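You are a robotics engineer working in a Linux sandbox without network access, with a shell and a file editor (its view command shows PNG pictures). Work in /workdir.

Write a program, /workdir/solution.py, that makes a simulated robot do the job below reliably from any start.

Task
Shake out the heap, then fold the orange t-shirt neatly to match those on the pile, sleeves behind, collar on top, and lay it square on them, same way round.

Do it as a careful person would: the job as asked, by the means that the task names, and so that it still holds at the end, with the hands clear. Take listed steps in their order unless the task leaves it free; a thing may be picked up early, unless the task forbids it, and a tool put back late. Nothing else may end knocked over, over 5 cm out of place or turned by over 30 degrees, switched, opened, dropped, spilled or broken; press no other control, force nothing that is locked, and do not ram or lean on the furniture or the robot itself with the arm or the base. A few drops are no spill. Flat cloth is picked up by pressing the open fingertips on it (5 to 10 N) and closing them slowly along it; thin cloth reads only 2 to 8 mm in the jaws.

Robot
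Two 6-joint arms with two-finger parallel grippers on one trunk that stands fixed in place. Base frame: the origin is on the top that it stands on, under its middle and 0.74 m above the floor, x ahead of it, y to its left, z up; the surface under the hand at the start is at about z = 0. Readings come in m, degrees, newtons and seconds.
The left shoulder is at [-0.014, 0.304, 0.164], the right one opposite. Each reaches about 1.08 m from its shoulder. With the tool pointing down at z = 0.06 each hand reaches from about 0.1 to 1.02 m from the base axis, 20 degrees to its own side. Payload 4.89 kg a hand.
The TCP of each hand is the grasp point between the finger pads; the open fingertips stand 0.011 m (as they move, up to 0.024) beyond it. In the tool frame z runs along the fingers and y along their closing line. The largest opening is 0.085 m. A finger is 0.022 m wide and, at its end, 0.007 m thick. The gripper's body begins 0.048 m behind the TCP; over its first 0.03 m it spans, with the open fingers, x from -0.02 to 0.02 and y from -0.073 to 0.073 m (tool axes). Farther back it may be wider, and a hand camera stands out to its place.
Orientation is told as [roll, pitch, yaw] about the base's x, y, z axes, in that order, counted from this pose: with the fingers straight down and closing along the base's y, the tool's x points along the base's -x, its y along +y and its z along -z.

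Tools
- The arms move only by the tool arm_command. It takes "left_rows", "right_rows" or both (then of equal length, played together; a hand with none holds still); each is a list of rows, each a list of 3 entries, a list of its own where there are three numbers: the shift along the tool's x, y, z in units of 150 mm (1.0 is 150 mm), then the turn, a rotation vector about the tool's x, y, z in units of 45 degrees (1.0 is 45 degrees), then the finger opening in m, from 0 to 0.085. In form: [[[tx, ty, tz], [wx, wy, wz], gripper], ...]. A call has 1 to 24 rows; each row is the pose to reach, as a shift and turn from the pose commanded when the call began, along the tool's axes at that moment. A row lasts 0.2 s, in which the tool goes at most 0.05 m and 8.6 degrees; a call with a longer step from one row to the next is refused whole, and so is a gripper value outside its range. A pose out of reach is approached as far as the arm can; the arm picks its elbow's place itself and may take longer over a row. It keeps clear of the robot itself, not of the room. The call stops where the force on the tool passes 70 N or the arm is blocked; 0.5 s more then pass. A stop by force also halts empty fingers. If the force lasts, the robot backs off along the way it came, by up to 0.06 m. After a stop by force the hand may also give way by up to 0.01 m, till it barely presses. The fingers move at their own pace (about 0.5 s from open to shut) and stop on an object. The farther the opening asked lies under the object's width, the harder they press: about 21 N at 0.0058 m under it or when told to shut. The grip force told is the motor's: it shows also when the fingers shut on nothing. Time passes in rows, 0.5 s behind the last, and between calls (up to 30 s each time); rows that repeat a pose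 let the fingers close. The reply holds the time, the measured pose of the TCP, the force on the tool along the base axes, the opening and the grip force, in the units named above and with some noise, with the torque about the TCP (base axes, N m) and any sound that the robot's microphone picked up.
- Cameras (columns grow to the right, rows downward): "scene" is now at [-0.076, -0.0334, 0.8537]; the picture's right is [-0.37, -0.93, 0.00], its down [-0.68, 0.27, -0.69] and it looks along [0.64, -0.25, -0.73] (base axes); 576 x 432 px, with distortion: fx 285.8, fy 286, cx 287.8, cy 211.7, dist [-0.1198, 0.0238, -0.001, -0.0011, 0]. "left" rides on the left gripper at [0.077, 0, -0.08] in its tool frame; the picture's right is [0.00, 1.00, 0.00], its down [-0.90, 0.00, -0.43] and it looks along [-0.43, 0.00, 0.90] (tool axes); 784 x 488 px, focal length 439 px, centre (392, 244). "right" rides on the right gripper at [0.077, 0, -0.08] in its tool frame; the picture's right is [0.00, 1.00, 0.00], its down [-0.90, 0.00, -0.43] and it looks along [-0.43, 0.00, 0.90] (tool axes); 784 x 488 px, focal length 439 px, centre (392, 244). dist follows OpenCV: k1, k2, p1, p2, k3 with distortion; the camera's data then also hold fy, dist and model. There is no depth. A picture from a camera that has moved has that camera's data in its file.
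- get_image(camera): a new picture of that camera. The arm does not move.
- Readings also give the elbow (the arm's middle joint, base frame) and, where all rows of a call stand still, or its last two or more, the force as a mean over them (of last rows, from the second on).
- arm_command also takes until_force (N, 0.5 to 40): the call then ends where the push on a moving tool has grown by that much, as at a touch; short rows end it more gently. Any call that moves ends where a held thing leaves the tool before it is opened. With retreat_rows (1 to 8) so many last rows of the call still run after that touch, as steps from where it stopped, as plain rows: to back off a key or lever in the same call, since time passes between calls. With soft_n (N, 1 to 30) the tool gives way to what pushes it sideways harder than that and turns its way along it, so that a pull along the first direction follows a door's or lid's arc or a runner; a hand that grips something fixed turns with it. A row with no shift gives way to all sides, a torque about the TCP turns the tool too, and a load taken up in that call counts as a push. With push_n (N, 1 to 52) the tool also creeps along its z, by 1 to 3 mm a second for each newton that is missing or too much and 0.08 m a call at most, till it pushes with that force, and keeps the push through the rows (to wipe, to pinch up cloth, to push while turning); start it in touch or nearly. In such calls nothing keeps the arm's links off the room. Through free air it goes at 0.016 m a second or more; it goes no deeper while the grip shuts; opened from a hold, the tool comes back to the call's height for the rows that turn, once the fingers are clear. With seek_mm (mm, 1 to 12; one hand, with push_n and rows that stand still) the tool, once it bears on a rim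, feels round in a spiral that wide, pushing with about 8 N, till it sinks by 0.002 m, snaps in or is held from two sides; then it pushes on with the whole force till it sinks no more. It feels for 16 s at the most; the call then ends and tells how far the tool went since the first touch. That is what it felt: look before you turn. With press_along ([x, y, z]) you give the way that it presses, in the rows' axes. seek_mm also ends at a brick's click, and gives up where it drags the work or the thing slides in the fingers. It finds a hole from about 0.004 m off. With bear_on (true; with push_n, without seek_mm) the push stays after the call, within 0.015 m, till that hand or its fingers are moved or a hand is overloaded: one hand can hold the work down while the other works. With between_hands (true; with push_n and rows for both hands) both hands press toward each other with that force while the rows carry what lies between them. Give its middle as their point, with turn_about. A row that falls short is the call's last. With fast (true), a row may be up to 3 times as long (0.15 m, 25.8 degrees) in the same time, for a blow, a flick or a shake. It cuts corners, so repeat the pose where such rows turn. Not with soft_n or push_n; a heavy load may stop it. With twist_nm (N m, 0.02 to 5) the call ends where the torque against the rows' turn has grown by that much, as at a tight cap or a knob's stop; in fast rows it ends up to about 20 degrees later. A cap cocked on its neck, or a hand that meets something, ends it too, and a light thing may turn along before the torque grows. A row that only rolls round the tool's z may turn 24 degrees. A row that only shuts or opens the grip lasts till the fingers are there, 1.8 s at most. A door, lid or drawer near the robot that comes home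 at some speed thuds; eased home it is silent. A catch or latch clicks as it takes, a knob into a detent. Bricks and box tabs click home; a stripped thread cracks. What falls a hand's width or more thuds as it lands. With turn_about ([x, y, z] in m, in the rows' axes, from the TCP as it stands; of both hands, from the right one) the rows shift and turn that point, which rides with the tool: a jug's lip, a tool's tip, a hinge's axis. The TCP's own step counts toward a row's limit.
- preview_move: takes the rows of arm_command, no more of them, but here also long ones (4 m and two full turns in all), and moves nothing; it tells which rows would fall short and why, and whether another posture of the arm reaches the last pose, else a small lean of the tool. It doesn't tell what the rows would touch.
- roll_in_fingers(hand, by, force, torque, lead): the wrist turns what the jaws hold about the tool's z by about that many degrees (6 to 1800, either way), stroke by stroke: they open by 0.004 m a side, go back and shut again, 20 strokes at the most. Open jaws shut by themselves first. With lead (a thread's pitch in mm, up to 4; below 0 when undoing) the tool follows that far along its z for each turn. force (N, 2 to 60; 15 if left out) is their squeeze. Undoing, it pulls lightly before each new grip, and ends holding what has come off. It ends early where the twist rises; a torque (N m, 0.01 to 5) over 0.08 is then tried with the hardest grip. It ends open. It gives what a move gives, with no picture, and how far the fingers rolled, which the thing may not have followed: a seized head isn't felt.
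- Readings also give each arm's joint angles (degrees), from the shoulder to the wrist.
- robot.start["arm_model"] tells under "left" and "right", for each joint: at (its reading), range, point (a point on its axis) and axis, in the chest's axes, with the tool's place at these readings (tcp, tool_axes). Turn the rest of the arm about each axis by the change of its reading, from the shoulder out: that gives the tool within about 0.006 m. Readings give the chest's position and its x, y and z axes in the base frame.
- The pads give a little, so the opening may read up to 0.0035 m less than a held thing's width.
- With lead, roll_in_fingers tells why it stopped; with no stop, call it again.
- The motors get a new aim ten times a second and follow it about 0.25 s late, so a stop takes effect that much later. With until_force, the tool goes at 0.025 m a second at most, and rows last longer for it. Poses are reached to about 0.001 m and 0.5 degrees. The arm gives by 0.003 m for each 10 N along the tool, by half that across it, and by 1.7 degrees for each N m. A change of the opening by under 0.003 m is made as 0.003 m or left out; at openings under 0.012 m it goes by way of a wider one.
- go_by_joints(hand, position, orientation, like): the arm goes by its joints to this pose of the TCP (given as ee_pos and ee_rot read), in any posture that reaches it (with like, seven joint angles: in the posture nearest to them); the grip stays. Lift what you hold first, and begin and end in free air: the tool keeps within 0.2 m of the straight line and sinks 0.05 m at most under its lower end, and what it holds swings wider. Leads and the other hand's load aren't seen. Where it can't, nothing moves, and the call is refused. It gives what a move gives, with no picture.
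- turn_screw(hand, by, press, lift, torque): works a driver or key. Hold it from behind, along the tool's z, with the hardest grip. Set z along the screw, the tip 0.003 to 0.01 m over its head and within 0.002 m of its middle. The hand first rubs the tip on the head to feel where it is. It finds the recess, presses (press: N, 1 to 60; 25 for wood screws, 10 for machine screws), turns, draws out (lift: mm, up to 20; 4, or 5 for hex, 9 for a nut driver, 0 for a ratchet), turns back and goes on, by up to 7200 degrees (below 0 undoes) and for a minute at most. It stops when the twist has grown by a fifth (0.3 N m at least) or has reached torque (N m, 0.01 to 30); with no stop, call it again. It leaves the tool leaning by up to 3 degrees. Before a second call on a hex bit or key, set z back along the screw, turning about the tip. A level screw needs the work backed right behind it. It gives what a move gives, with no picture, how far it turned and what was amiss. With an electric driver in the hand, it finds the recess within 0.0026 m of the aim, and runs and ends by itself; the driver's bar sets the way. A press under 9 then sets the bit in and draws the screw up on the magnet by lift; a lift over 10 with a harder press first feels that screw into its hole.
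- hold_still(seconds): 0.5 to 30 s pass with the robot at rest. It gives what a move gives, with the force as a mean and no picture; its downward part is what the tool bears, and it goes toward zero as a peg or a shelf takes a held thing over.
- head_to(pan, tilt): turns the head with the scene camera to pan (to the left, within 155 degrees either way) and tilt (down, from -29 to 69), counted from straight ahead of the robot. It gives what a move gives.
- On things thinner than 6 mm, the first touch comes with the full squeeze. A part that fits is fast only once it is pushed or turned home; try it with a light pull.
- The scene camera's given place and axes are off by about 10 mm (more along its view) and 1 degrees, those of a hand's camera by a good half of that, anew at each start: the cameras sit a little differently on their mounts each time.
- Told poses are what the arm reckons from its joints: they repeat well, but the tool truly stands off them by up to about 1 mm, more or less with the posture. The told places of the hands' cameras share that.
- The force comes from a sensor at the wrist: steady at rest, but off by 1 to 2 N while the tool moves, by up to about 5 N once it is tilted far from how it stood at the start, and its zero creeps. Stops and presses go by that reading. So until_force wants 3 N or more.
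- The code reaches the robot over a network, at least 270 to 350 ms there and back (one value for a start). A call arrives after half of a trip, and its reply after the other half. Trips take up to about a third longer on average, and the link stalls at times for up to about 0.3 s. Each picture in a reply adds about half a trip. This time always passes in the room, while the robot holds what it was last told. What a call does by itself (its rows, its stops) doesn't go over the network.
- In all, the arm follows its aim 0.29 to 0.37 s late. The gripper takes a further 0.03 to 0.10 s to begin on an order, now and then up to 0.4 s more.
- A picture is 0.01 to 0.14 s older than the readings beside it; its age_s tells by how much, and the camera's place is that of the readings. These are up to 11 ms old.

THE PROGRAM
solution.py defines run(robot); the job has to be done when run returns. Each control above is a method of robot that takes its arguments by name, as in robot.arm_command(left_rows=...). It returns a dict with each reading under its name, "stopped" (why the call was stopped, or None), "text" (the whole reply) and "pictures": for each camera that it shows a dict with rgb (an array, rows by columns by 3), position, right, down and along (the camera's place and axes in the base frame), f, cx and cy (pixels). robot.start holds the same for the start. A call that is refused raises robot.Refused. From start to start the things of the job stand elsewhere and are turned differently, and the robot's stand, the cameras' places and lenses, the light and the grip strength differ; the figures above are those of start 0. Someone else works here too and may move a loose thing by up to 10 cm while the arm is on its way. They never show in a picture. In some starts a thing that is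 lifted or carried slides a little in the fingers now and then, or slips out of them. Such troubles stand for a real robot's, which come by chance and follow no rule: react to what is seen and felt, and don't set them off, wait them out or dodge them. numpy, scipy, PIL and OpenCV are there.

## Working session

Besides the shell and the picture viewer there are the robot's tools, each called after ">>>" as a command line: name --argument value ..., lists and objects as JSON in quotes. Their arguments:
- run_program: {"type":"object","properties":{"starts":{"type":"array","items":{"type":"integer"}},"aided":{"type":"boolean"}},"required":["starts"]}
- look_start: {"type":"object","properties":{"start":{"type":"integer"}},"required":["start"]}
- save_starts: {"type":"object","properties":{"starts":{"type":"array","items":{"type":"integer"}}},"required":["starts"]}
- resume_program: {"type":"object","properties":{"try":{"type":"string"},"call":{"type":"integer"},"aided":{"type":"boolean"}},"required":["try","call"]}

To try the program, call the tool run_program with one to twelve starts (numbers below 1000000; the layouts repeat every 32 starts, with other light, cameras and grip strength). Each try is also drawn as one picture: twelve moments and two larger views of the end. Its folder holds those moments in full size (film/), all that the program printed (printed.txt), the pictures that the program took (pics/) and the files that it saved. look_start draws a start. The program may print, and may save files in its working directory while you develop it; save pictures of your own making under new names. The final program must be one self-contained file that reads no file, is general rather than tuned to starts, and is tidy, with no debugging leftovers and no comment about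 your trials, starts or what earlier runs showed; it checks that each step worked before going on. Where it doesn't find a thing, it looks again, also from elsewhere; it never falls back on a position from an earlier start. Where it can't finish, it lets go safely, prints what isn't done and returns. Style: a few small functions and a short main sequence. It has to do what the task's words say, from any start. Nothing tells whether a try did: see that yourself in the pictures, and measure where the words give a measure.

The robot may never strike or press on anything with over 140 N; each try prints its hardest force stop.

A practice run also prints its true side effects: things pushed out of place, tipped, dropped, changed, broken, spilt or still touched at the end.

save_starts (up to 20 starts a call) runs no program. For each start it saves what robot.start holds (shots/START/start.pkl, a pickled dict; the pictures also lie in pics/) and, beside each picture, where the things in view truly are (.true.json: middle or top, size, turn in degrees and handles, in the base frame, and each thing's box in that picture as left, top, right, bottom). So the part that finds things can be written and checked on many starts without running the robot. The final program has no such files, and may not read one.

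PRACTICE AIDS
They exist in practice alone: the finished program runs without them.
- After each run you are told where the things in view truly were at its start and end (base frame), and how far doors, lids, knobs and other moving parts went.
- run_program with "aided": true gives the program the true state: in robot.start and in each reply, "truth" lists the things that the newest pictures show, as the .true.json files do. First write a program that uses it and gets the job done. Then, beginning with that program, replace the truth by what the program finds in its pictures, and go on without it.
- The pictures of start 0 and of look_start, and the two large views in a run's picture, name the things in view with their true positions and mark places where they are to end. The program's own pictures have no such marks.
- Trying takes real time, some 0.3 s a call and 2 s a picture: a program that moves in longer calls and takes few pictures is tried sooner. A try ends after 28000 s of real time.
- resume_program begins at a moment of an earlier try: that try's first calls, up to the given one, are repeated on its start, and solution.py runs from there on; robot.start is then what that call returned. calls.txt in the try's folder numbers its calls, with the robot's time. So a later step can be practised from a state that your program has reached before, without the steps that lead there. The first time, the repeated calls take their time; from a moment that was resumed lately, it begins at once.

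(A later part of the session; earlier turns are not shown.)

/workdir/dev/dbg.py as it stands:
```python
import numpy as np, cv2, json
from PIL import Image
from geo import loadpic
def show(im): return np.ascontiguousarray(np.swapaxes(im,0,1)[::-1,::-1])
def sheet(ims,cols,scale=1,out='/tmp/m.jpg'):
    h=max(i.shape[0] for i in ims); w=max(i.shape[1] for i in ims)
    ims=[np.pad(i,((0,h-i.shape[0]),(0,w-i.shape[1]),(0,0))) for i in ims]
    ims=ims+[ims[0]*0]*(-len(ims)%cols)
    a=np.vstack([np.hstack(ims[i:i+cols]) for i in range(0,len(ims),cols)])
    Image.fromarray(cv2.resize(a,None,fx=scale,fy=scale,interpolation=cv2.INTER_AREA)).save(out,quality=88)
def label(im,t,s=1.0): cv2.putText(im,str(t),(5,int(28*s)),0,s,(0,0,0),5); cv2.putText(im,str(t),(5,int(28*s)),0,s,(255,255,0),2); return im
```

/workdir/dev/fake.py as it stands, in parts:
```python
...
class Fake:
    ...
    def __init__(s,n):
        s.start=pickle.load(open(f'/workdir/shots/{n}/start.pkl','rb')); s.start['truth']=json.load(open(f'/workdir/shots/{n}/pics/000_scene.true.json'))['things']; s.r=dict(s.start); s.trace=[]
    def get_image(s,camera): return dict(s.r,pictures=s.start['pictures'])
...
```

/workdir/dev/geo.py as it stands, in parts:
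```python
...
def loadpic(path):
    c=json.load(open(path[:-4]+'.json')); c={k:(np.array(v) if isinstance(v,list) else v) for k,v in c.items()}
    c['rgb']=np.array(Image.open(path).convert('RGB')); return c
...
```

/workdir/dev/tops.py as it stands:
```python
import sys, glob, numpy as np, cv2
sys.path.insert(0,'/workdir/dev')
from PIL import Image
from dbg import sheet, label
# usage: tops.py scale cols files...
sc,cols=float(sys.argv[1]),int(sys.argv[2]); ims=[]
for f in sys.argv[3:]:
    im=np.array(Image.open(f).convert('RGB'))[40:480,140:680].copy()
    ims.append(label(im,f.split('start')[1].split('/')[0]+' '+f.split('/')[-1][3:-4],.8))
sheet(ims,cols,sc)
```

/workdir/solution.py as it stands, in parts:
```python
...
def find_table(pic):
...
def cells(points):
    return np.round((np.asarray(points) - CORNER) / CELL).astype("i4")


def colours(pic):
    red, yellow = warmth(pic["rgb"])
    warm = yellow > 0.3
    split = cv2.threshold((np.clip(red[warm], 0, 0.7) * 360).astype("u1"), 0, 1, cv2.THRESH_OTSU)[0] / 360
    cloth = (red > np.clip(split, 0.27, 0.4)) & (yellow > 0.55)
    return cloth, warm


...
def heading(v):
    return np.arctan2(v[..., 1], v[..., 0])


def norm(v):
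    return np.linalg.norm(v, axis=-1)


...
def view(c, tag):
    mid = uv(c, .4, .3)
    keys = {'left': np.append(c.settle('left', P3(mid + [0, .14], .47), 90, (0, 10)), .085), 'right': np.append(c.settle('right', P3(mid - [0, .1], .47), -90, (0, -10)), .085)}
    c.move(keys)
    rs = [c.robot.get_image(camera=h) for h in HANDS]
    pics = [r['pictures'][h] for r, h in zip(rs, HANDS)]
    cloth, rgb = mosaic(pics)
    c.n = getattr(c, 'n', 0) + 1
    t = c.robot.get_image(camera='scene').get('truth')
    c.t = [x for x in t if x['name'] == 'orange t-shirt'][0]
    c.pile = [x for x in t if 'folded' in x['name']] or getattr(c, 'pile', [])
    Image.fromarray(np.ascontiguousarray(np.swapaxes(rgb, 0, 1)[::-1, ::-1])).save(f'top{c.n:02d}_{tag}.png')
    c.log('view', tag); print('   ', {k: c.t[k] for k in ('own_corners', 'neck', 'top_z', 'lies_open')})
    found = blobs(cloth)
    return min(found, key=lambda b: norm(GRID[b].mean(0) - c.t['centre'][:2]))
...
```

View /tmp/a.jpg

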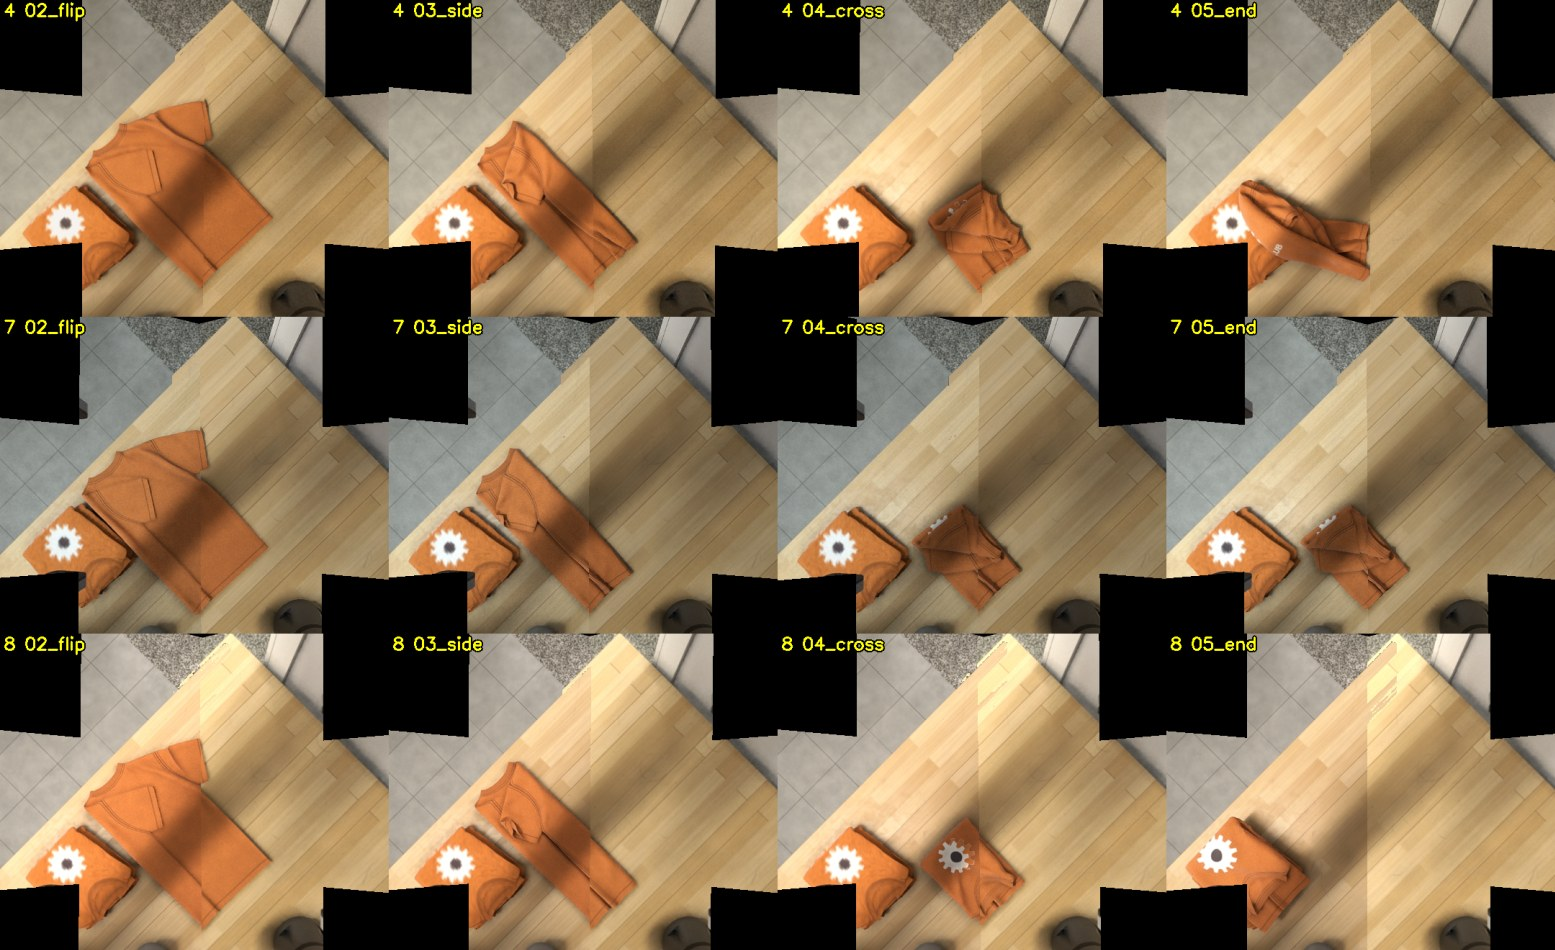

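View /tmp/b.jpg

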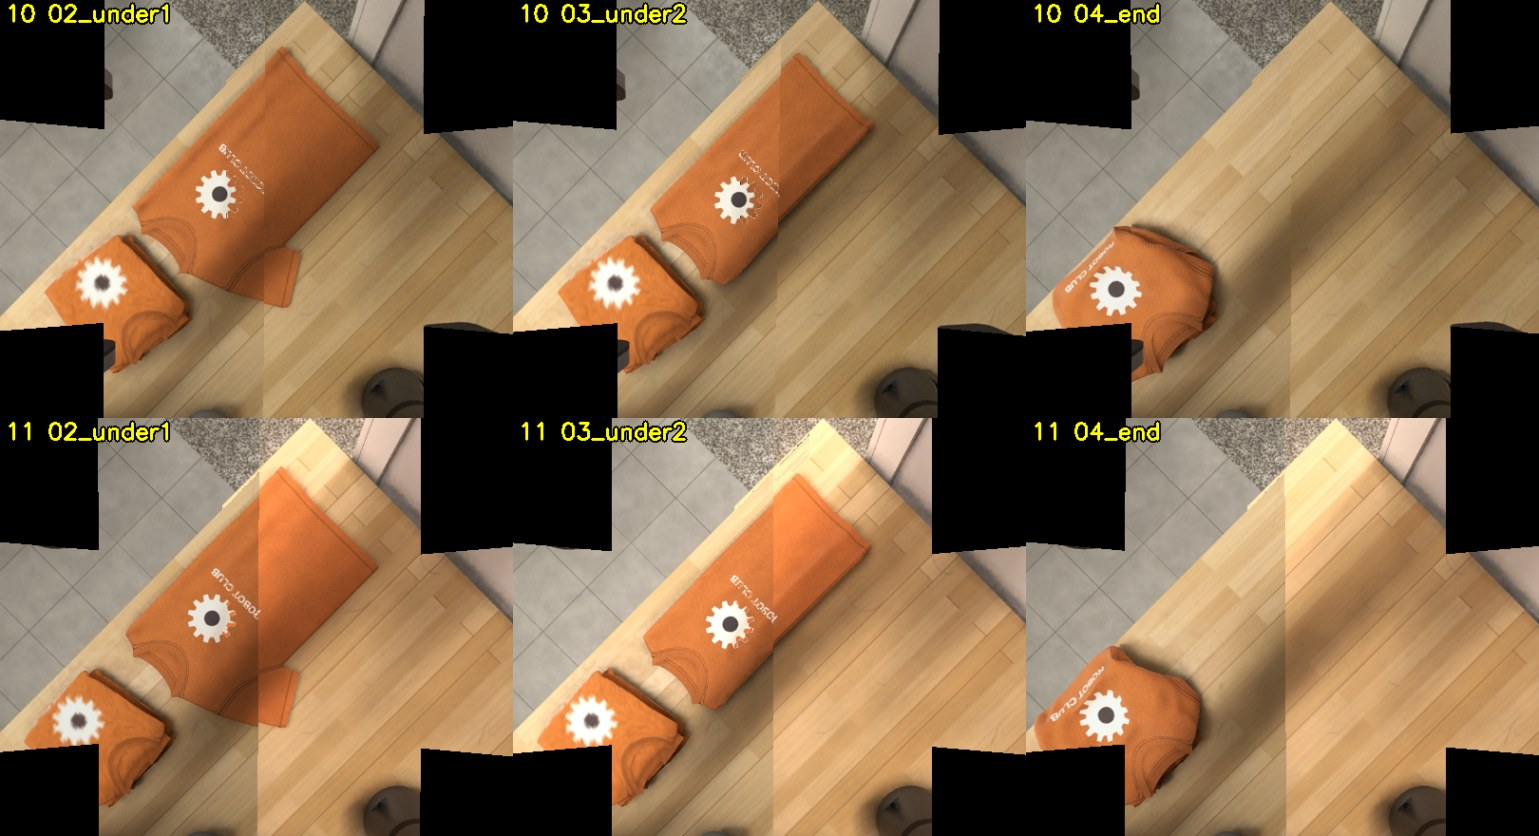

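```bash
cd /workdir; python3 dev/tops.py 0.6 6 runs/006_start{6,12,19,13,20,27}/top02*.png runs/006_start{6,12,19,13,20,27}/top03*.png runs/006_start{6,12,19,13,20,27}/top04*.png; cp /tmp/m.jpg /tmp/a.jpg; ls runs/006_start10/pics/*.png | tr '\n' ' ' | sed 's/runs.006_start10.pics.//g'; echo; ls runs/006_start8/pics/*.png | tr '\n' ' '| sed 's/runs.006_start8.pics.//g'; echo; for s in 8 10 11; do ls runs/006_start$s/pics/*left.png | tail -1; done; grep -h "pinched\|down\|STOP" runs/006_start{4,7,8,23}/printed.txt | cut -c1-210
```

```text
000_left.png 000_right.png 000_scene.png 002_left.png 003_right.png 006_left.png 007_right.png 010_left.png 011_right.png 012_scene.png 017_left.png 018_right.png 021_scene.png 026_left.png 028_right.png 029_scene.png 036_scene.png 042_left.png 043_right.png 044_scene.png 052_scene.png 059_left.png 060_right.png 061_scene.png 063_left.png 
000_left.png 000_right.png 000_scene.png 002_left.png 003_right.png 006_left.png 007_right.png 010_left.png 011_right.png 012_scene.png 017_left.png 018_right.png 022_scene.png 029_left.png 030_right.png 031_scene.png 041_left.png 042_right.png 043_scene.png 056_left.png 057_right.png 058_scene.png 066_scene.png 072_left.png 073_right.png 074_scene.png 076_left.png 
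runs/006_start8/pics/076_left.png
runs/006_start10/pics/063_left.png
runs/006_start11/pics/063_left.png
[   56  23.6] down | l [ 0.408 -0.076  0.002] [-45.  -0.   0.] F[0.1, -0.5, 0.6] w0.04 g0.0 r [ 0.726 -0.392  0.005] [-45.  -7.   7.] F[0.2, 0.3, -0.1] w0.04 g0.1 
[  208  29.8] pinched | l [ 0.408 -0.077  0.001] [-45.  -0.   0.] F[1.3, -0.8, 7.0] w0.0036 g6.9 r [ 0.727 -0.393  0.004] [-45.  -7.   7.] F[-0.8, 2.4, 6.3] w0.0032 g28.0 
[  599  63.7] down | l [ 0.618 -0.136  0.003] [44.  0.  0.] F[0.9, 0.1, 0.8] w0.0404 g0.0 r [ 0.305 -0.319  0.005] [44.  7.  7.] F[0.3, 0.3, 0.8] w0.04 g0.1 
[  747  69.9] pinched | l [ 0.619 -0.136  0.001] [44. -0.  0.] F[0.3, -0.7, 7.3] w0.0036 g6.9 r [ 0.305 -0.319  0.003] [44.  7.  7.] F[-1.0, 0.5, 7.3] w0.0019 g27.8 
[  902  93.3] down | l [0.449 0.174 0.007] [-46.  -8.   9.] F[1.0, 0.2, 0.0] w0.04 g0.0 r [0.567 0.052 0.008] [134.   8.  -9.] F[0.8, 0.4, 1.0] w0.04 g0.1 
[  953  95.9] pinched | l [0.45  0.172 0.001] [-46.  -9.   8.] F[-1.3, 0.6, 8.0] w0.0 g21.7 r [0.567 0.053 0.003] [134.   8.  -9.] F[0.4, -0.6, 5.5] w0.0019 g27.9 
[ 1104 122.5] down | l [ 0.28  -0.006  0.015] [-46.  -8.   9.] F[0.5, -0.4, 0.3] w0.0504 g0.1 r [ 0.398 -0.127  0.015] [134.   8.  -8.] F[0.5, 0.2, 1.7] w0.0499 g0.1 
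[ 1152 125.8] pinched | l [ 0.282 -0.008  0.001] [-46.  -8.   9.] F[-3.1, 3.1, 9.7] w0.0 g20.2 r [ 0.398 -0.127  0.012] [134.   8.  -8.] F[0.8, -0.6, 6.5] w0.0016 g27.9 
[   62  24.1] down | l [ 0.394 -0.081 -0.001] [-45.   0.  -0.] F[0.5, 0.5, 4.1] w0.0504 g0.0 r [ 0.714 -0.397  0.004] [-45. -18.  17.] F[0.0, -0.4, 1.8] w0.0504 g0.3 
[  126  26.3] pinched | l [ 0.394 -0.082  0.002] [-45.  -0.   0.] F[0.4, -1.7, 6.6] w0.0036 g12.8 r [ 0.714 -0.397  0.006] [-45. -18.  18.] F[-1.6, -0.1, 5.8] w0.0036 g11.9 
[  529  60.3] down | l [ 0.586 -0.121 -0.001] [43. -0.  0.] F[0.8, -0.9, 1.8] w0.0501 g0.0 r [ 0.272 -0.299  0.001] [44.  7.  7.] F[0.0, -0.4, 2.2] w0.0501 g0.4 
[  580  62.2] pinched | l [ 0.588 -0.121  0.002] [43.  0. -0.] F[-0.7, 0.2, 7.5] w0.0039 g11.9 r [ 0.272 -0.299  0.003] [44.  7.  7.] F[-0.7, 0.3, 6.7] w0.0039 g13.4 
[  784  86.8] down | l [0.421 0.191 0.003] [-47.  -8.   9.] F[-0.5, -1.0, 0.4] w0.0501 g0.2 r [0.539 0.067 0.003] [134.   8.  -9.] F[-0.5, 0.0, 1.7] w0.0504 g0.1 
[  826  88.8] pinched | l [0.421 0.191 0.004] [-47.  -8.   9.] F[-0.4, -0.8, 0.4] w0.0 g28.9 r [0.538 0.067 0.004] [134.   8.  -8.] F[-0.2, 0.0, 3.4] w0.0027 g7.6 
[  997 115.4] down | l [ 0.12  -0.115  0.014] [-46.  -8.   9.] F[0.7, -0.8, 0.8] w0.0504 g0.0 r [ 0.238 -0.239  0.015] [133.   8.  -9.] F[0.2, 0.3, 0.8] w0.0501 g0.0 
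[ 1094 121.7] pinched | l [ 0.122 -0.117  0.002] [-46.  -8.   9.] F[-0.5, 0.2, 6.5] w0.0009 g0.1 r [ 0.236 -0.237  0.002] [133.   8.  -9.] F[-2.0, -0.2, 8.4] w0.0 g0.0 
[   53  23.8] down | l [ 0.403 -0.079  0.001] [-46.   0.  -0.] F[-0.9, 1.8, 8.4] w0.03 g0.5 r [ 0.714 -0.402  0.005] [-46. -14.  14.] F[-1.8, 0.9, 5.1] w0.0295 g0.0 
[  107  25.6] pinched | l [ 0.403 -0.08   0.002] [-46.  -0.   1.] F[-0.9, -0.5, 11.3] w0.004 g5.0 r [ 0.714 -0.402  0.005] [-46. -14.  14.] F[-1.2, 0.8, 8.2] w0.0035 g5.3 
[  600  59.2] down | l [ 0.597 -0.127  0.001] [45. -0.  0.] F[-0.9, 0.8, 6.8] w0.0305 g0.6 r [ 0.286 -0.314  0.003] [45.  7.  7.] F[-2.0, -1.9, 12.2] w0.0305 g0.3 
[  654  61.2] pinched | l [ 0.596 -0.128  0.002] [45. -0.  0.] F[-0.1, -1.4, 7.9] w0.0035 g2.6 r [ 0.286 -0.313  0.004] [45.  6.  7.] F[0.6, 0.4, 3.5] w0.004 g21.9 
[  920  84.8] down | l [0.421 0.18  0.002] [-45.  -8.   9.] F[-0.1, -0.2, 0.1] w0.0295 g0.0 r [0.542 0.059 0.004] [135.   8.  -9.] F[-0.2, -1.1, 3.8] w0.0305 g0.4 
[  957  86.7] pinched | l [0.421 0.18  0.003] [-45.  -9.   8.] F[0.0, 0.0, -0.4] w0.0025 g21.6 r [0.542 0.06  0.005] [135.   8.  -9.] F[-0.7, -0.8, 6.4] w0.0025 g9.2 
[ 1093 112.9] down | l [0.268 0.009 0.015] [-45.  -9.   8.] F[0.3, -0.1, 0.1] w0.0505 g0.0 r [ 0.389 -0.111  0.015] [135.   9.  -9.] F[0.0, -0.9, 0.9] w0.05 g0.1 
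[ 1174 117.1] pinched | l [0.269 0.008 0.007] [-45.  -9.   9.] F[-1.1, 0.7, 6.5] w0.0047 g21.8 r [ 0.387 -0.109  0.006] [135.   9.  -9.] F[0.9, -1.6, 5.9] w0.006 g13.6 
[   47  24.0] STOPPED | l [ 0.391 -0.096  0.013] [-45.   0.   0.] F[0.5, 0.5, 0.0] w0.0305 g0.1 r [ 0.708 -0.415  0.013] [-45.  -7.   6.] F[0.8, 0.1, 0.2] w0.0297 g0.1 stopped in row 3 (right hand): the force o
[   47  24.0] down | l [ 0.391 -0.096  0.013] [-45.   0.   0.] F[0.5, 0.5, 0.0] w0.0305 g0.1 r [ 0.708 -0.415  0.013] [-45.  -7.   6.] F[0.8, 0.1, 0.2] w0.0297 g0.1 stopped in row 3 (right hand): the force on t
[   62  25.6] pinched | l [ 0.392 -0.096  0.01 ] [-45.   0.   0.] F[0.2, -0.2, 0.5] w0.0 g21.9 r [ 0.708 -0.414  0.01 ] [-45.  -7.   6.] F[0.2, 0.5, 0.7] w0.0 g23.8 
[  114  51.8] down | l [ 0.254 -0.235  0.141] [-36.   0.   1.] F[-0.1, -0.1, 0.7] w0.03 g0.0 r [ 0.552 -0.554  0.125] [-47. -22.  15.] F[0.5, 0.4, 1.4] w0.0297 g0.1  left hand out of reach, approached as far as
[  117  53.9] pinched | l [ 0.254 -0.235  0.136] [-36.   0.   1.] F[0.4, 0.3, 0.7] w0.0 g23.7 r [ 0.553 -0.555  0.121] [-47. -22.  15.] F[0.4, 0.1, 1.0] w0.0 g24.4 
[  127  58.8] STOPPED | l [ 0.317 -0.171  0.1  ] [-45. -16. -16.] F[0.0, 1.5, -0.4] w0.0 g24.0 r [ 0.634 -0.489  0.098] [-46. -31. -17.] F[-0.7, 0.9, 1.5] w0.0 g0.0 stopped in row 11 (right hand): the force on 
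[  157  75.7] down | l [ 0.587 -0.218  0.007] [-45.  -0.   0.] F[0.2, 0.0, 0.7] w0.04 g0.0 r [ 0.357 -0.445  0.006] [-45.  -0.   0.] F[0.1, 0.2, 0.6] w0.04 g0.0 
[  191  78.2] pinched | l [ 0.588 -0.218  0.002] [-45.  -0.   0.] F[-0.8, 1.0, 6.7] w0.0 g22.6 r [ 0.358 -0.445  0.001] [-45.  -0.   0.] F[-1.1, 1.6, 8.7] w0.0 g23.4 
```

View /tmp/a.jpg

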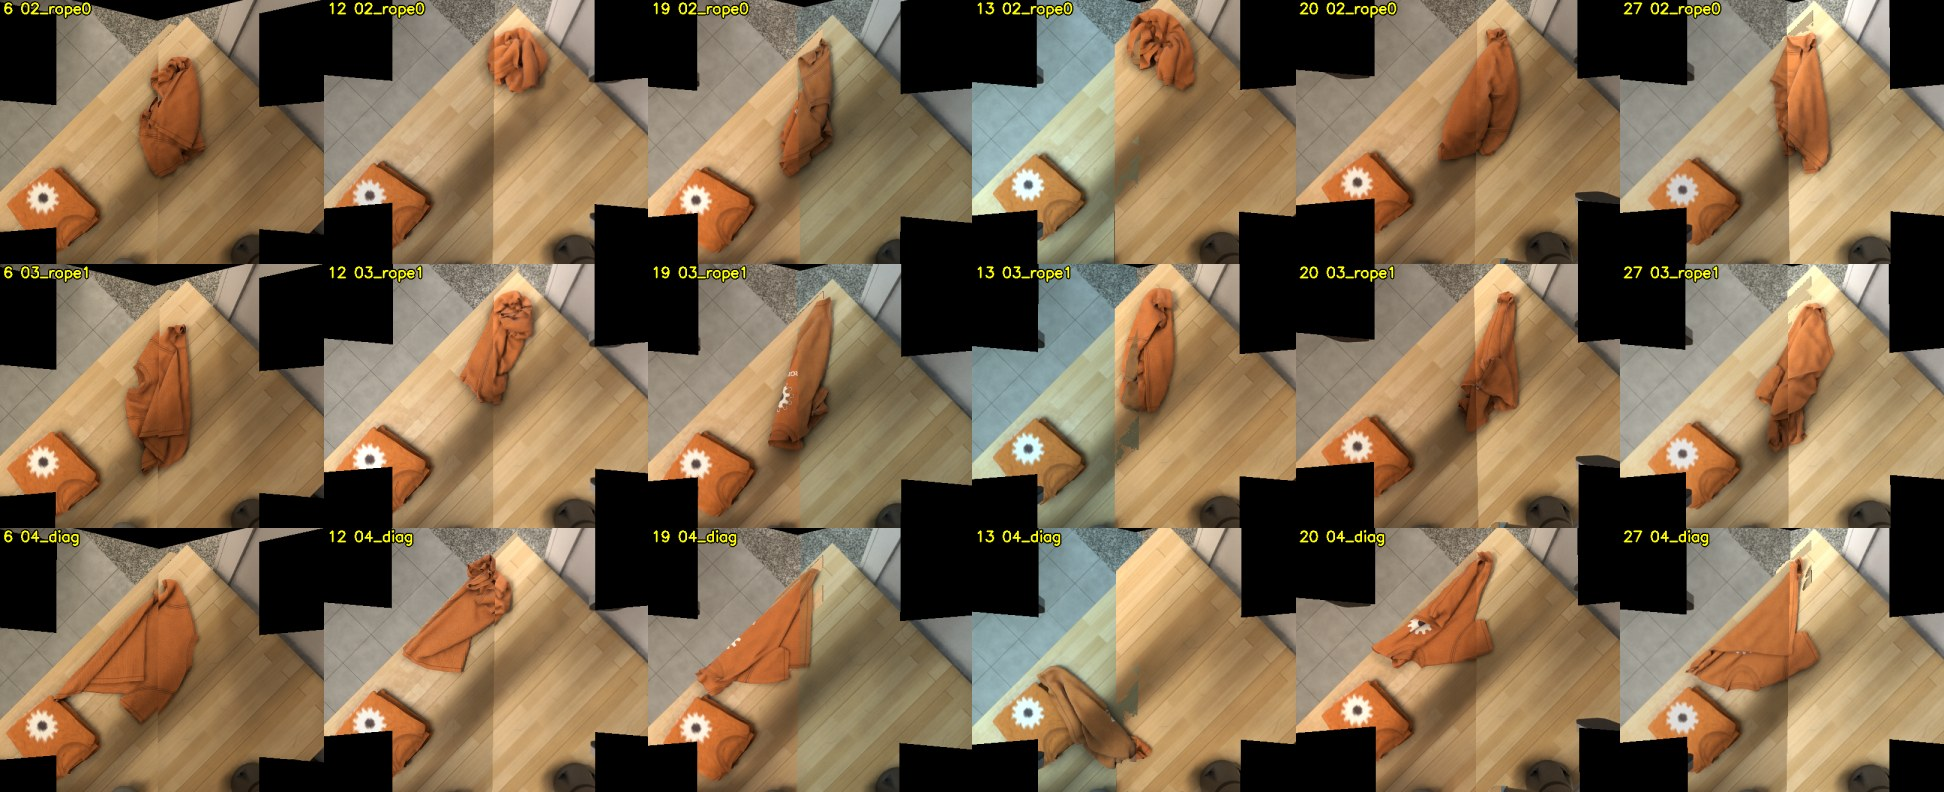

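```bash
cd /workdir; python3 - <<'E'
import sys; sys.path[:0]=['/workdir','/workdir/dev']
import solution as S, numpy as np, pickle, cv2
from dbg import *
ims=[]
for n in (23,4,7):
    st=pickle.load(open(f'shots/{n}/start.pkl','rb'))
    tax,lo,hi,_=S.find_table(st['pictures']['scene']); print(n,np.degrees(S.heading(tax[0])),hi)
    im=np.array(Image.open(f'runs/006_start{n}/top01_start.png')); im=np.ascontiguousarray(np.swapaxes(im[::-1,::-1],0,1))
    P=[(hi-[v,u])@tax for u,v in((1,0),(0,0),(0,.8))]
    cv2.polylines(im,[S.cells(np.array(P))],False,(0,0,255),1)
    ims.append(label(show(im)[40:480,140:760].copy(),n))
for f in ('runs/006_start8/pics/076_left.png','runs/006_start10/pics/063_left.png','runs/006_start11/pics/063_left.png'): ims.append(cv2.resize(np.array(Image.open(f).convert('RGB')),(620,386)))
sheet(ims,3,1)
E
grep -h "STOP" runs/006_start23/printed.txt | cut -c1-400
```

```text
23 45.0 [0.49780317 0.8442855 ]
4 45.0 [0.49780317 0.834386  ]
7 44.5 [0.48172831 0.80070703]
[   47  24.0] STOPPED | l [ 0.391 -0.096  0.013] [-45.   0.   0.] F[0.5, 0.5, 0.0] w0.0305 g0.1 r [ 0.708 -0.415  0.013] [-45.  -7.   6.] F[0.8, 0.1, 0.2] w0.0297 g0.1 stopped in row 3 (right hand): the force on the tool passed its limit at 70 N (the readings are from after the stop); the commanded pose is now the measured one
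[  127  58.8] STOPPED | l [ 0.317 -0.171  0.1  ] [-45. -16. -16.] F[0.0, 1.5, -0.4] w0.0 g24.0 r [ 0.634 -0.489  0.098] [-46. -31. -17.] F[-0.7, 0.9, 1.5] w0.0 g0.0 stopped in row 11 (right hand): the force on the tool passed its limit at 70 N (the readings are from after the stop); the commanded pose is now the measured one left hand out of reach, approached as far as the arm can: row 10 (row 10:
```

View /tmp/m.jpg

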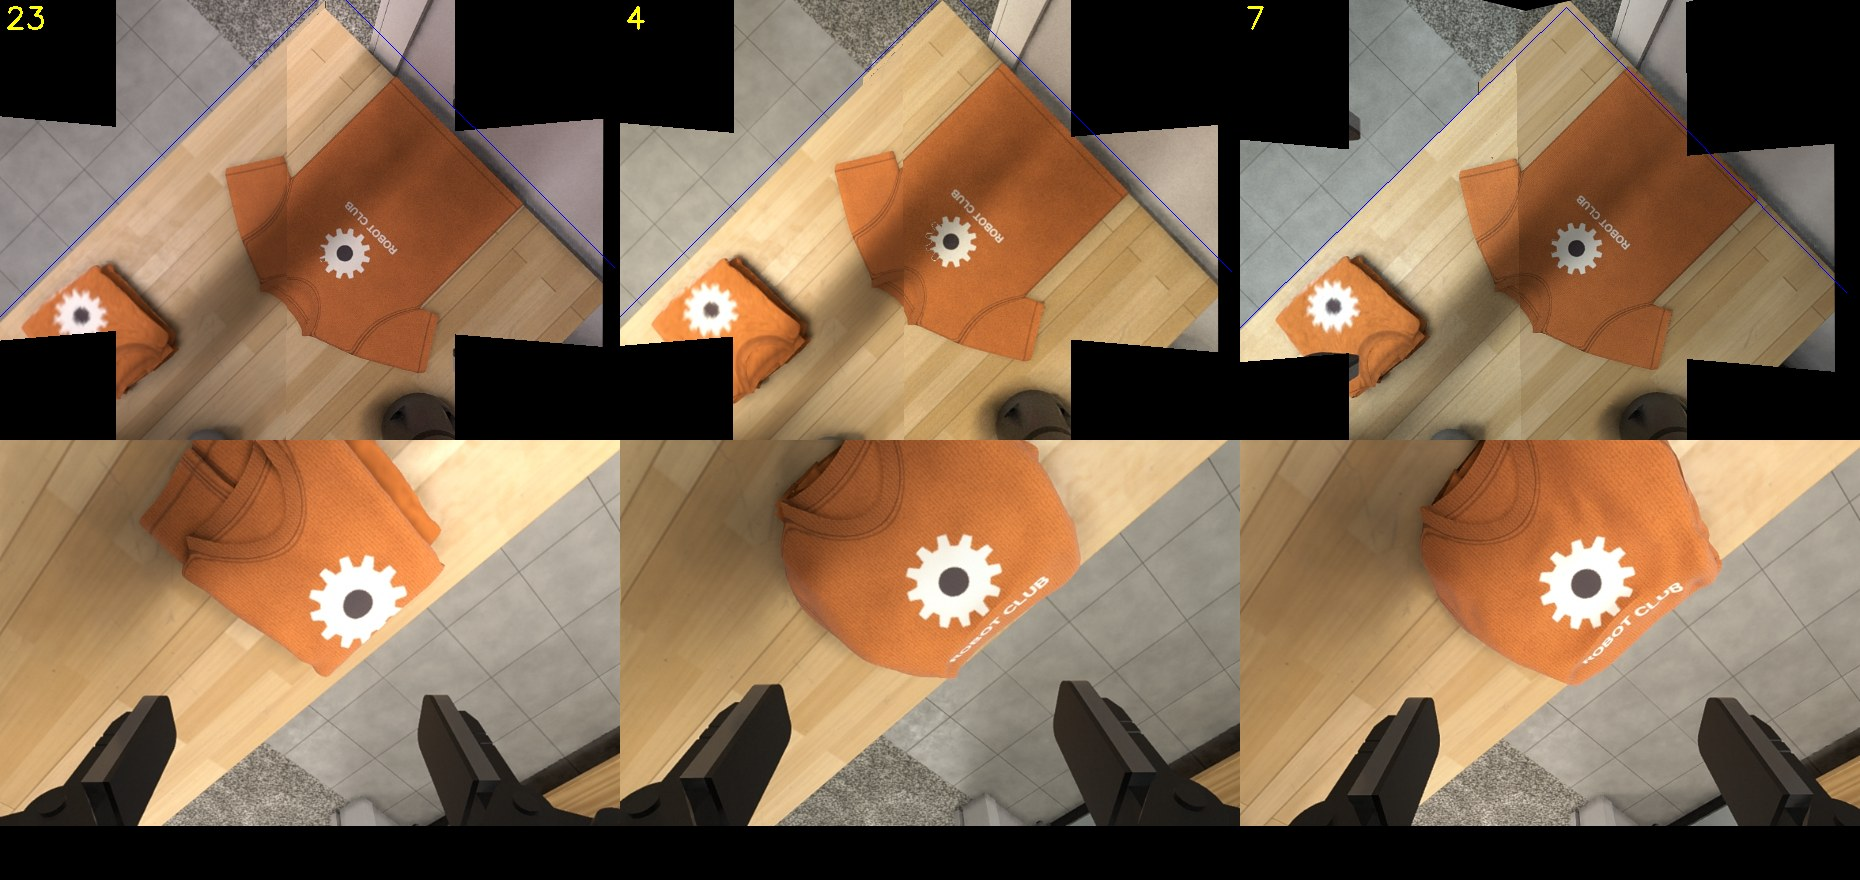

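```bash
cd /workdir; cat dev/geo.py | head -20; cat > dev/cal.py <<'E'
import sys,glob,json,time; sys.path[:0]=['/workdir','/workdir/dev']
import numpy as np, cv2
from scipy import optimize
from scipy.spatial.transform import Rotation
import solution as S
from dbg import *
def corrected(pic, fix):
    axes = np.array([pic["right"], pic["down"], pic["along"]])
    right, down, along = Rotation.from_rotvec(fix[3:]).as_matrix() @ axes
    return dict(pic, position=pic["position"] + fix[:3] @ axes, right=right, down=down, along=along)
def ground(pic, pixels, height=0.0):
    rays = (pixels - [pic["cx"], pic["cy"]]) / pic["f"] @ np.array([pic["right"], pic["down"]]) + pic["along"]
    return (pic["position"] + rays * (height - pic["position"][2]) / rays[:, 2:])[:, :2]
def calibrate(shots):
    sift = cv2.SIFT_create(1500, contrastThreshold=0.005)
    marks = []
    for hand, pic in shots:
        cloth, warm = S.colours(pic)
        wood = cv2.erode((warm & ~cloth).astype("u1"), np.ones((9, 9)))
        keys, codes = sift.detectAndCompute(cv2.GaussianBlur(pic["rgb"][..., 1], (0, 0), 1.0), wood)
        marks.append((np.array([key.pt for key in keys]), codes))
    pairs = []
    for i in range(len(shots)):
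        for j in range(i):
            if min(len(marks[i][0]), len(marks[j][0])) < 5: continue
            near = S.norm(ground(shots[i][1], marks[i][0])[:, None] - ground(shots[j][1], marks[j][0])) < 0.04
            found = cv2.BFMatcher().knnMatch(marks[i][1], marks[j][1], 2, near.astype("u1"))
            good = [m[0] for m in found if len(m) == 2 and m[0].distance < min(0.7 * m[1].distance, 220)]
            if good:
                pairs.append((i, j, marks[i][0][[m.queryIdx for m in good]], marks[j][0][[m.trainIdx for m in good]]))
    def misfit(x):
        pics = [corrected(pic, x[:6] if hand == "left" else x[6:]) for hand, pic in shots]
        return np.concatenate([(ground(pics[i], a) - ground(pics[j], b)).ravel() for i, j, a, b in pairs] + [x * 0.1])
    x = np.zeros(12)
    for scale in (0.004, 0.001):
        x = optimize.least_squares(misfit, x, loss="cauchy", f_scale=scale).x
    r=abs(misfit(x)); print('   n',[len(p[2]) for p in pairs], 'before',np.median(abs(misfit(x*0))).round(4),'after',np.median(r).round(4))
    return {"left": x[:6], "right": x[6:]}
def load(d):
    fs=sorted(glob.glob(d+'/pics/*left.png')+glob.glob(d+'/pics/*right.png'))
    return [('left' if 'left' in f else 'right',loadpic(f)) for f in fs]
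if __name__=='__main__':
  np.set_printoptions(suppress=True,linewidth=200)
  for n in (4,7,8,10,11,23,6,12,19,13,20,27):
    sh=load(f'runs/006_start{n}'); t=time.time()
    fix=calibrate(sh[:8]); print(n,round(time.time()-t,1),*[(fix[h][:3]*1000).round(1).tolist()+np.degrees(fix[h][3:]).round(2).tolist() for h in fix])
    fix2=calibrate(sh[:2]+sh[4:8]); print(n,'   ',*[(fix2[h][:3]*1000).round(1).tolist()+np.degrees(fix2[h][3:]).round(2).tolist() for h in fix])
    json.dump({h:fix[h].tolist() for h in fix},open(f'runs/006_start{n}/fix.json','w'))
E
python3 dev/cal.py | cut -c1-200
```

```text
import numpy as np, cv2, json, pickle
from PIL import Image
def loadpic(path):
    c=json.load(open(path[:-4]+'.json')); c={k:(np.array(v) if isinstance(v,list) else v) for k,v in c.items()}
    c['rgb']=np.array(Image.open(path).convert('RGB')); return c
def project(pic,P):
    d=np.asarray(P,float)-pic['position']
    z=d@pic['along']; x=d@pic['right']/z; y=d@pic['down']/z
    r2=x*x+y*y
    ok=(z>0.02)&(r2<2.5)
    if 'dist' in pic:
        k1,k2,p1,p2,k3=pic['dist']; s=1+k1*r2+k2*r2**2+k3*r2**3
        x,y=x*s+2*p1*x*y+p2*(r2+2*x*x), y*s+p1*(r2+2*y*y)+2*p2*x*y
    return np.where(ok,pic['f']*x+pic['cx'],-1e4), np.where(ok,pic.get('fy',pic['f'])*y+pic['cy'],-1e4)
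def top(pic,x0=-.4,x1=1.0,y0=-1.0,y1=.8,res=.002,z=0.):
    X,Y=np.meshgrid(np.arange(x1,x0,-res),np.arange(y1,y0,-res),indexing='ij')
    u,v=project(pic,np.stack([X,Y,np.full_like(X,z)],-1))
    im=cv2.remap(pic['rgb'],u.astype('f4'),v.astype('f4'),cv2.INTER_LINEAR)
    return im, (lambda x,y:(int((y1-y)/res),int((x1-x)/res)))
def grid(im,px):
   n [2, 2, 1, 13, 18, 26, 10, 3, 27, 25, 9, 4, 52, 11, 1, 11, 10, 18, 3, 7, 7, 1, 17, 36, 28, 33] before 0.0067 after 0.0031
4 0.8 [-0.2, -2.0, 2.3, 0.02, 0.19, -0.08] [-2.2, 0.8, 2.6, 0.65, 0.05, 0.81]
   n [2, 10, 3, 9, 52, 11, 1, 18, 3, 7, 7, 36, 28, 33] before 0.0084 after 0.0039
4     [-0.8, -2.0, 2.5, 0.0, 0.17, -0.23] [-3.5, 0.1, 2.6, 0.72, 0.04, 0.67]
   n [14, 23, 11, 13, 27, 3, 22, 23, 5, 3, 4, 3, 27, 8, 5, 8, 29, 16, 6, 22, 2, 29, 38, 32, 8] before 0.0077 after 0.0028
7 0.8 [1.9, 4.7, -13.5, 0.06, -0.07, 0.37] [0.8, -0.9, 9.8, -0.01, 0.24, 0.89]
   n [27, 3, 5, 3, 27, 8, 29, 16, 6, 22, 38, 32, 8] before 0.0079 after 0.0043
7     [2.7, 3.4, -12.0, 0.16, 0.02, 0.18] [-0.4, -1.8, 11.6, 0.07, 0.25, 0.68]
   n [1, 13, 36, 17, 14, 25, 2, 14, 26, 4, 1, 3, 43, 7, 1, 15, 6, 21, 4, 4, 12, 2, 20, 31, 51, 18] before 0.0072 after 0.0022
8 0.7 [4.3, 0.4, -1.7, 0.13, -0.2, -0.11] [-0.2, 6.7, 13.2, -0.4, 0.2, 0.19]
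   n [1, 25, 2, 4, 43, 7, 1, 21, 4, 4, 12, 31, 51, 18] before 0.007 after 0.0023
8     [4.8, -1.5, -0.0, 0.28, -0.19, -0.04] [-0.7, 3.9, 15.1, -0.2, 0.14, 0.21]
   n [3, 2, 11, 12, 23, 7, 18, 15, 6, 13, 44, 5, 12, 9, 21, 5, 3, 7, 3, 7, 32, 20, 17] before 0.0113 after 0.0018
10 0.7 [3.4, 9.7, 4.2, 0.19, -0.1, -0.62] [-5.7, 3.7, -1.7, -0.01, 0.21, -0.19]
   n [3, 7, 6, 44, 5, 21, 5, 3, 7, 32, 20, 17] before 0.0124 after 0.0021
10     [3.1, 10.6, 4.4, 0.1, -0.14, -0.56] [-6.0, 2.9, -2.2, 0.05, 0.18, -0.14]
   n [2, 12, 23, 9, 12, 25, 3, 15, 29, 5, 6, 20, 17, 1, 15, 10, 26, 3, 7, 9, 26, 27, 20, 15] before 0.0076 after 0.0014
11 0.7 [-7.1, 1.1, 6.1, 0.28, -0.37, -0.12] [-1.3, -5.6, -2.3, 0.19, 0.51, 0.1]
   n [2, 25, 3, 5, 20, 17, 1, 26, 3, 7, 9, 27, 20, 15] before 0.0083 after 0.0015
11     [-7.4, 1.2, 6.6, 0.25, -0.38, -0.17] [-2.2, -6.3, -1.9, 0.25, 0.47, -0.0]
   n [2, 16, 3, 19, 43, 42, 13, 2, 32, 22, 17, 9, 38, 12, 5, 13, 14, 19, 4, 4, 16, 1, 11, 21, 17, 23] before 0.0057 after 0.0023
23 0.7 [-0.7, -4.4, 1.1, 0.15, -0.58, 0.28] [-0.2, 4.0, -0.9, -0.4, -0.3, -0.03]
   n [2, 13, 2, 17, 38, 12, 5, 19, 4, 4, 16, 21, 17, 23] before 0.0063 after 0.003
23     [-0.1, -5.8, 1.4, 0.27, -0.52, 0.22] [0.4, 2.8, -0.2, -0.31, -0.22, -0.11]
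   n [30, 51, 14, 43, 78, 50, 46, 17, 40, 38, 6, 31, 22, 53, 41, 22, 2, 15, 5, 26, 2, 24, 55, 19, 52, 73, 58, 12] before 0.0081 after 0.0016
6 1.1 [1.0, -4.4, 0.5, -0.02, -0.63, 0.23] [-1.4, -5.1, -10.3, -0.27, -0.3, 0.11]
   n [30, 46, 17, 6, 31, 41, 22, 2, 26, 2, 24, 55, 73, 58, 12] before 0.0083 after 0.0016
6     [2.0, -5.3, 0.6, 0.06, -0.53, 0.24] [-0.9, -5.4, -10.5, -0.24, -0.24, 0.08]
   n [12, 24, 3, 38, 67, 66, 27, 21, 45, 38, 9, 32, 12, 46, 78, 9, 1, 10, 4, 20, 1, 13, 22, 16, 41, 40, 42, 9] before 0.0075 after 0.0023
12 1.0 [2.1, 3.8, 12.2, -0.34, 0.44, -0.41] [2.4, 4.6, -12.6, -0.21, -0.15, -0.49]
   n [12, 27, 21, 9, 32, 78, 9, 1, 20, 1, 13, 22, 40, 42, 9] before 0.0093 after 0.0027
12     [2.0, 3.9, 12.1, -0.34, 0.43, -0.4] [1.8, 3.3, -12.6, -0.09, -0.23, -0.54]
   n [35, 46, 2, 5, 35, 20, 37, 3, 36, 74, 1, 10, 6, 18, 1, 18, 11, 30, 39, 40, 5] before 0.0088 after 0.0021
19 0.9 [0.4, 1.9, -6.1, 0.15, 0.59, 0.7] [3.4, 1.7, 8.1, 0.01, -0.64, 0.52]
   n [2, 5, 37, 74, 1, 18, 1, 18, 39, 40, 5] before 0.0089 after 0.0022
19     [2.8, 1.9, -5.3, 0.14, 0.83, 0.7] [8.5, 2.4, 10.6, -0.09, -0.16, 0.62]
   n [47, 35, 59, 11, 36, 62, 13, 80] before 0.0103 after 0.0018
13 0.9 [-3.8, -0.2, -7.6, 0.0, 0.04, 0.29] [1.9, -0.4, 9.5, 0.35, 1.1, 0.44]
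   n [35, 11, 36, 13, 80] before 0.0089 after 0.0026
13     [-3.8, -0.3, -8.0, 0.01, 0.04, 0.28] [1.9, -0.3, 9.1, 0.35, 1.09, 0.43]
   n [64, 91, 19, 74, 77, 93, 81, 19, 54, 34, 43, 38, 35, 45, 111, 10, 10, 3, 6, 3, 28, 23, 23, 46, 54, 52, 10] before 0.0062 after 0.0023
20 1.1 [-6.2, -1.8, -3.6, 0.12, -0.2, 0.44] [-7.9, 2.4, -13.4, -0.02, -0.46, -0.31]
   n [64, 81, 19, 43, 38, 111, 10, 6, 3, 28, 23, 54, 52, 10] before 0.0062 after 0.0024
20     [-6.1, -1.5, -3.4, 0.08, -0.19, 0.43] [-6.5, 2.5, -13.3, -0.02, -0.32, -0.24]
   n [93, 70, 14, 104, 77, 85, 78, 20, 45, 23, 54, 49, 33, 56, 144, 13, 11, 3, 20, 6, 27, 42, 18, 43, 91, 70, 19] before 0.0087 after 0.0027
27 1.1 [-2.7, 5.1, 0.4, 0.47, 0.1, 0.4] [1.7, 0.6, 8.3, -0.01, 0.05, 0.27]
   n [93, 78, 20, 54, 49, 144, 13, 20, 6, 27, 42, 91, 70, 19] before 0.0093 after 0.0035
27     [-2.7, 5.0, 0.3, 0.48, 0.11, 0.38] [1.5, 0.5, 8.3, -0.0, 0.03, 0.24]
```

```bash
cd /workdir; cat runs/006_start27/pics/010_left.json; echo; cat > /tmp/t.py <<'E'
import sys; sys.path[:0]=['/workdir','/workdir/dev']
import cal, numpy as np, re
src=open('/workdir/dev/cal.py').read().split("if __name__")[0].replace('    return {"left": x[:6], "right": x[6:]}','    return x,pairs')
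exec(src)
np.set_printoptions(suppress=True,linewidth=200)
sh=load('runs/006_start27')[:8]
x,pairs=calibrate(sh)
pics = [corrected(pic, x[:6] if hand == "left" else x[6:]) for hand, pic in sh]
for i,j,a,b in pairs:
    if len(a)>30:
        r=(ground(pics[i],a)-ground(pics[j],b))*1000; m=np.median(r,0); print(i,j,sh[i][0][0],sh[j][0][0],len(a),m.round(1),np.median(abs(r-m),0).round(1))
E
python3 /tmp/t.py
```

```text
{"position": [0.4228, -0.0805, 0.5876], "right": [-1.0, 0.0002, -0.0003], "down": [0.0001, 0.9622, 0.2725], "along": [0.0004, 0.2725, -0.9622], "f": 438.7, "cx": 392.0, "cy": 244.0, "age_s": 0.04}
   n [93, 70, 14, 104, 77, 85, 78, 20, 45, 23, 54, 49, 33, 56, 144, 13, 11, 3, 20, 6, 27, 42, 18, 43, 91, 70, 19] before 0.0087 after 0.0027
1 0 r l 93 [-0.4  0.3] [3.  3.1]
2 0 l l 70 [-0.4 -0.3] [0.7 0.6]
3 0 r l 104 [-0.4  0.2] [4.5 4.6]
3 1 r r 77 [-0.2  0.4] [0.7 0.9]
3 2 r l 85 [ 0.2 -0.2] [3.8 3.7]
4 0 l l 78 [-1.   0.3] [2.  2.1]
4 2 l l 45 [ 0.4 -0.2] [1.  0.8]
5 0 r l 54 [-0.7  0.4] [5.9 4.6]
5 1 r r 49 [-0.6  0.2] [1.8 1.9]
5 2 r l 33 [-1.5  0.2] [11.   9.5]
5 3 r r 56 [ 0.2 -0.6] [4.2 2.1]
5 4 r l 144 [ 0.3 -0.1] [5.2 5.2]
7 1 r r 42 [-0.5  0.2] [2.6 2.9]
7 3 r r 43 [-0.7 -0.2] [4.1 3.2]
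7 4 r l 91 [-0.4 -0. ] [2.4 2.4]
7 5 r r 70 [-0.1 -0.1] [4.5 3.7]
```

```bash
cd /workdir; cat >> /tmp/t.py <<'E'
import matplotlib
E
cat > /tmp/t.py <<'E'
import sys; sys.path[:0]=['/workdir','/workdir/dev']
import cal, numpy as np, re
src=open('/workdir/dev/cal.py').read().split("if __name__")[0].replace('    return {"left": x[:6], "right": x[6:]}','    return x,pairs').replace("print(","(lambda *a:0)(")
exec(src)
np.set_printoptions(suppress=True,linewidth=200)
for n in (27,20,6,4):
  sh=load(f'runs/006_start{n}')[:8]
  x0,pairs=calibrate(sh)
  for use in ([0,0,0],[1,0,0],[0,1,0],[0,0,1],[1,1,1]):
    def mis(x):
        pics=[]
        for h,p in sh:
            k=0 if h=='left' else 1
            q=corrected(p,x[6*k:6*k+6]); q['f']=p['f']*(1+use[0]*x[12+k]); q['k']=use[1]*x[14+k]; pics.append(q)
        def g(p,a):
            d=(a-[p['cx'],p['cy']]); r2=(d**2).sum(1,keepdims=True)/p['f']**2
            return ground(p,d*(1+p['k']*r2)+[p['cx'],p['cy']],use[2]*x[16])
        return np.concatenate([(g(pics[i],a)-g(pics[j],b)).ravel() for i,j,a,b in pairs]+[x*.02])
    x=np.append(x0,np.zeros(5))
    for s in (.004,.001): x=optimize.least_squares(mis,x,loss='cauchy',f_scale=s).x
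    print(n,use,np.median(abs(mis(x))).round(4),(x*1000).round(1))
E
python3 /tmp/t.py
```

```text
27 [0, 0, 0] 0.0026 [-2.7  5.1  0.4  8.2  1.8  6.9  1.7  0.6  8.3 -0.2  0.9  4.7  0.   0.   0.   0.   0. ]
27 [1, 0, 0] 0.0027 [-2.9  4.8 -1.   8.8  1.5  7.   1.7  0.7  9.7 -0.5  0.9  4.8  2.8 -3.   0.   0.   0. ]
27 [0, 1, 0] 0.0026 [-2.7  5.1  0.4  8.2  1.8  6.9  1.7  0.6  8.2 -0.3  0.8  4.7  0.   0.   0.1 -0.6  0. ]
27 [0, 0, 1] 0.0026 [-2.7  5.2  0.2  8.2  1.8  6.9  1.7  0.7  8.1 -0.3  0.9  4.7  0.   0.   0.   0.   0.3]
27 [1, 1, 1] 0.0026 [-2.9  4.9 -1.   8.8  1.5  7.   1.7  1.   9.5 -0.7  0.9  4.7  2.4 -3.3  0.4 -0.7  0.3]
20 [0, 0, 0] 0.0022 [ -6.2  -1.8  -3.6   2.1  -3.5   7.7  -7.9   2.4 -13.4  -0.3  -8.2  -5.3   0.    0.    0.    0.    0. ]
20 [1, 0, 0] 0.0023 [ -6.1  -1.7  -3.1   1.9  -3.3   7.5  -7.9   2.  -16.    0.4  -8.2  -5.4  -0.7   5.7   0.    0.    0. ]
20 [0, 1, 0] 0.0023 [ -6.2  -1.7  -3.8   1.9  -3.4   7.7  -7.8   2.3 -13.1  -0.1  -8.   -5.3  -0.   -0.   -0.7   1.6   0. ]
20 [0, 0, 1] 0.0022 [ -6.2  -0.7  -5.7   1.9  -3.5   7.7  -8.    3.9 -15.5  -1.4  -8.2  -5.3   0.    0.    0.    0.    2.2]
20 [1, 1, 1] 0.0022 [ -6.   -0.5  -4.5   1.1  -3.2   7.5  -7.8   3.2 -16.9  -0.5  -8.   -5.3  -2.2   4.7  -1.6   1.7   1.8]
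6 [0, 0, 0] 0.0016 [  1.   -4.4   0.5  -0.4 -10.9   4.1  -1.4  -5.  -10.3  -4.7  -5.3   1.9   0.    0.    0.    0.    0. ]
6 [1, 0, 0] 0.0016 [  1.1  -4.3   1.7  -0.7 -10.8   4.1  -1.5  -5.1 -10.7  -4.6  -5.3   1.9  -2.3   1.    0.    0.    0. ]
6 [0, 1, 0] 0.0016 [  1.   -4.4   0.4  -0.4 -11.    4.1  -1.4  -5.2 -10.1  -4.5  -5.3   1.8   0.   -0.   -0.1   1.2   0. ]
6 [0, 0, 1] 0.0015 [  1.1  -3.6  -0.9  -0.7 -10.9   4.   -1.4  -4.1 -11.6  -5.5  -5.3   2.    0.    0.    0.    0.    1.4]
6 [1, 1, 1] 0.0015 [  1.3  -2.8   1.   -1.9 -10.5   4.   -1.4  -3.6 -12.   -5.9  -5.1   2.   -6.1  -0.5  -1.4   0.2   2.1]
4 [0, 0, 0] 0.003 [-0.2 -2.   2.3  0.4  3.3 -1.5 -2.2  0.8  2.6 11.4  0.9 14.1  0.   0.   0.   0.   0. ]
4 [1, 0, 0] 0.003 [-0.2 -1.9  3.8  0.1  3.3 -1.4 -2.2  0.8  3.5 11.4  0.8 14.1 -3.  -1.9  0.   0.   0. ]
4 [0, 1, 0] 0.003 [-0.  -2.3  2.7  0.8  3.6 -1.5 -1.5  1.   1.9 10.8  2.  14.2 -0.   0.   1.2 -3.8  0. ]
4 [0, 0, 1] 0.0031 [-0.2 -2.5  3.3  0.6  3.2 -1.3 -2.   0.2  3.7 11.7  1.1 14.1  0.   0.   0.   0.  -1. ]
4 [1, 1, 1] 0.003 [-0.1 -2.3  3.8  0.6  3.5 -1.3 -1.6  0.9  3.1 10.9  1.8 14.3 -1.8 -1.6  0.8 -3.5 -0.3]
```

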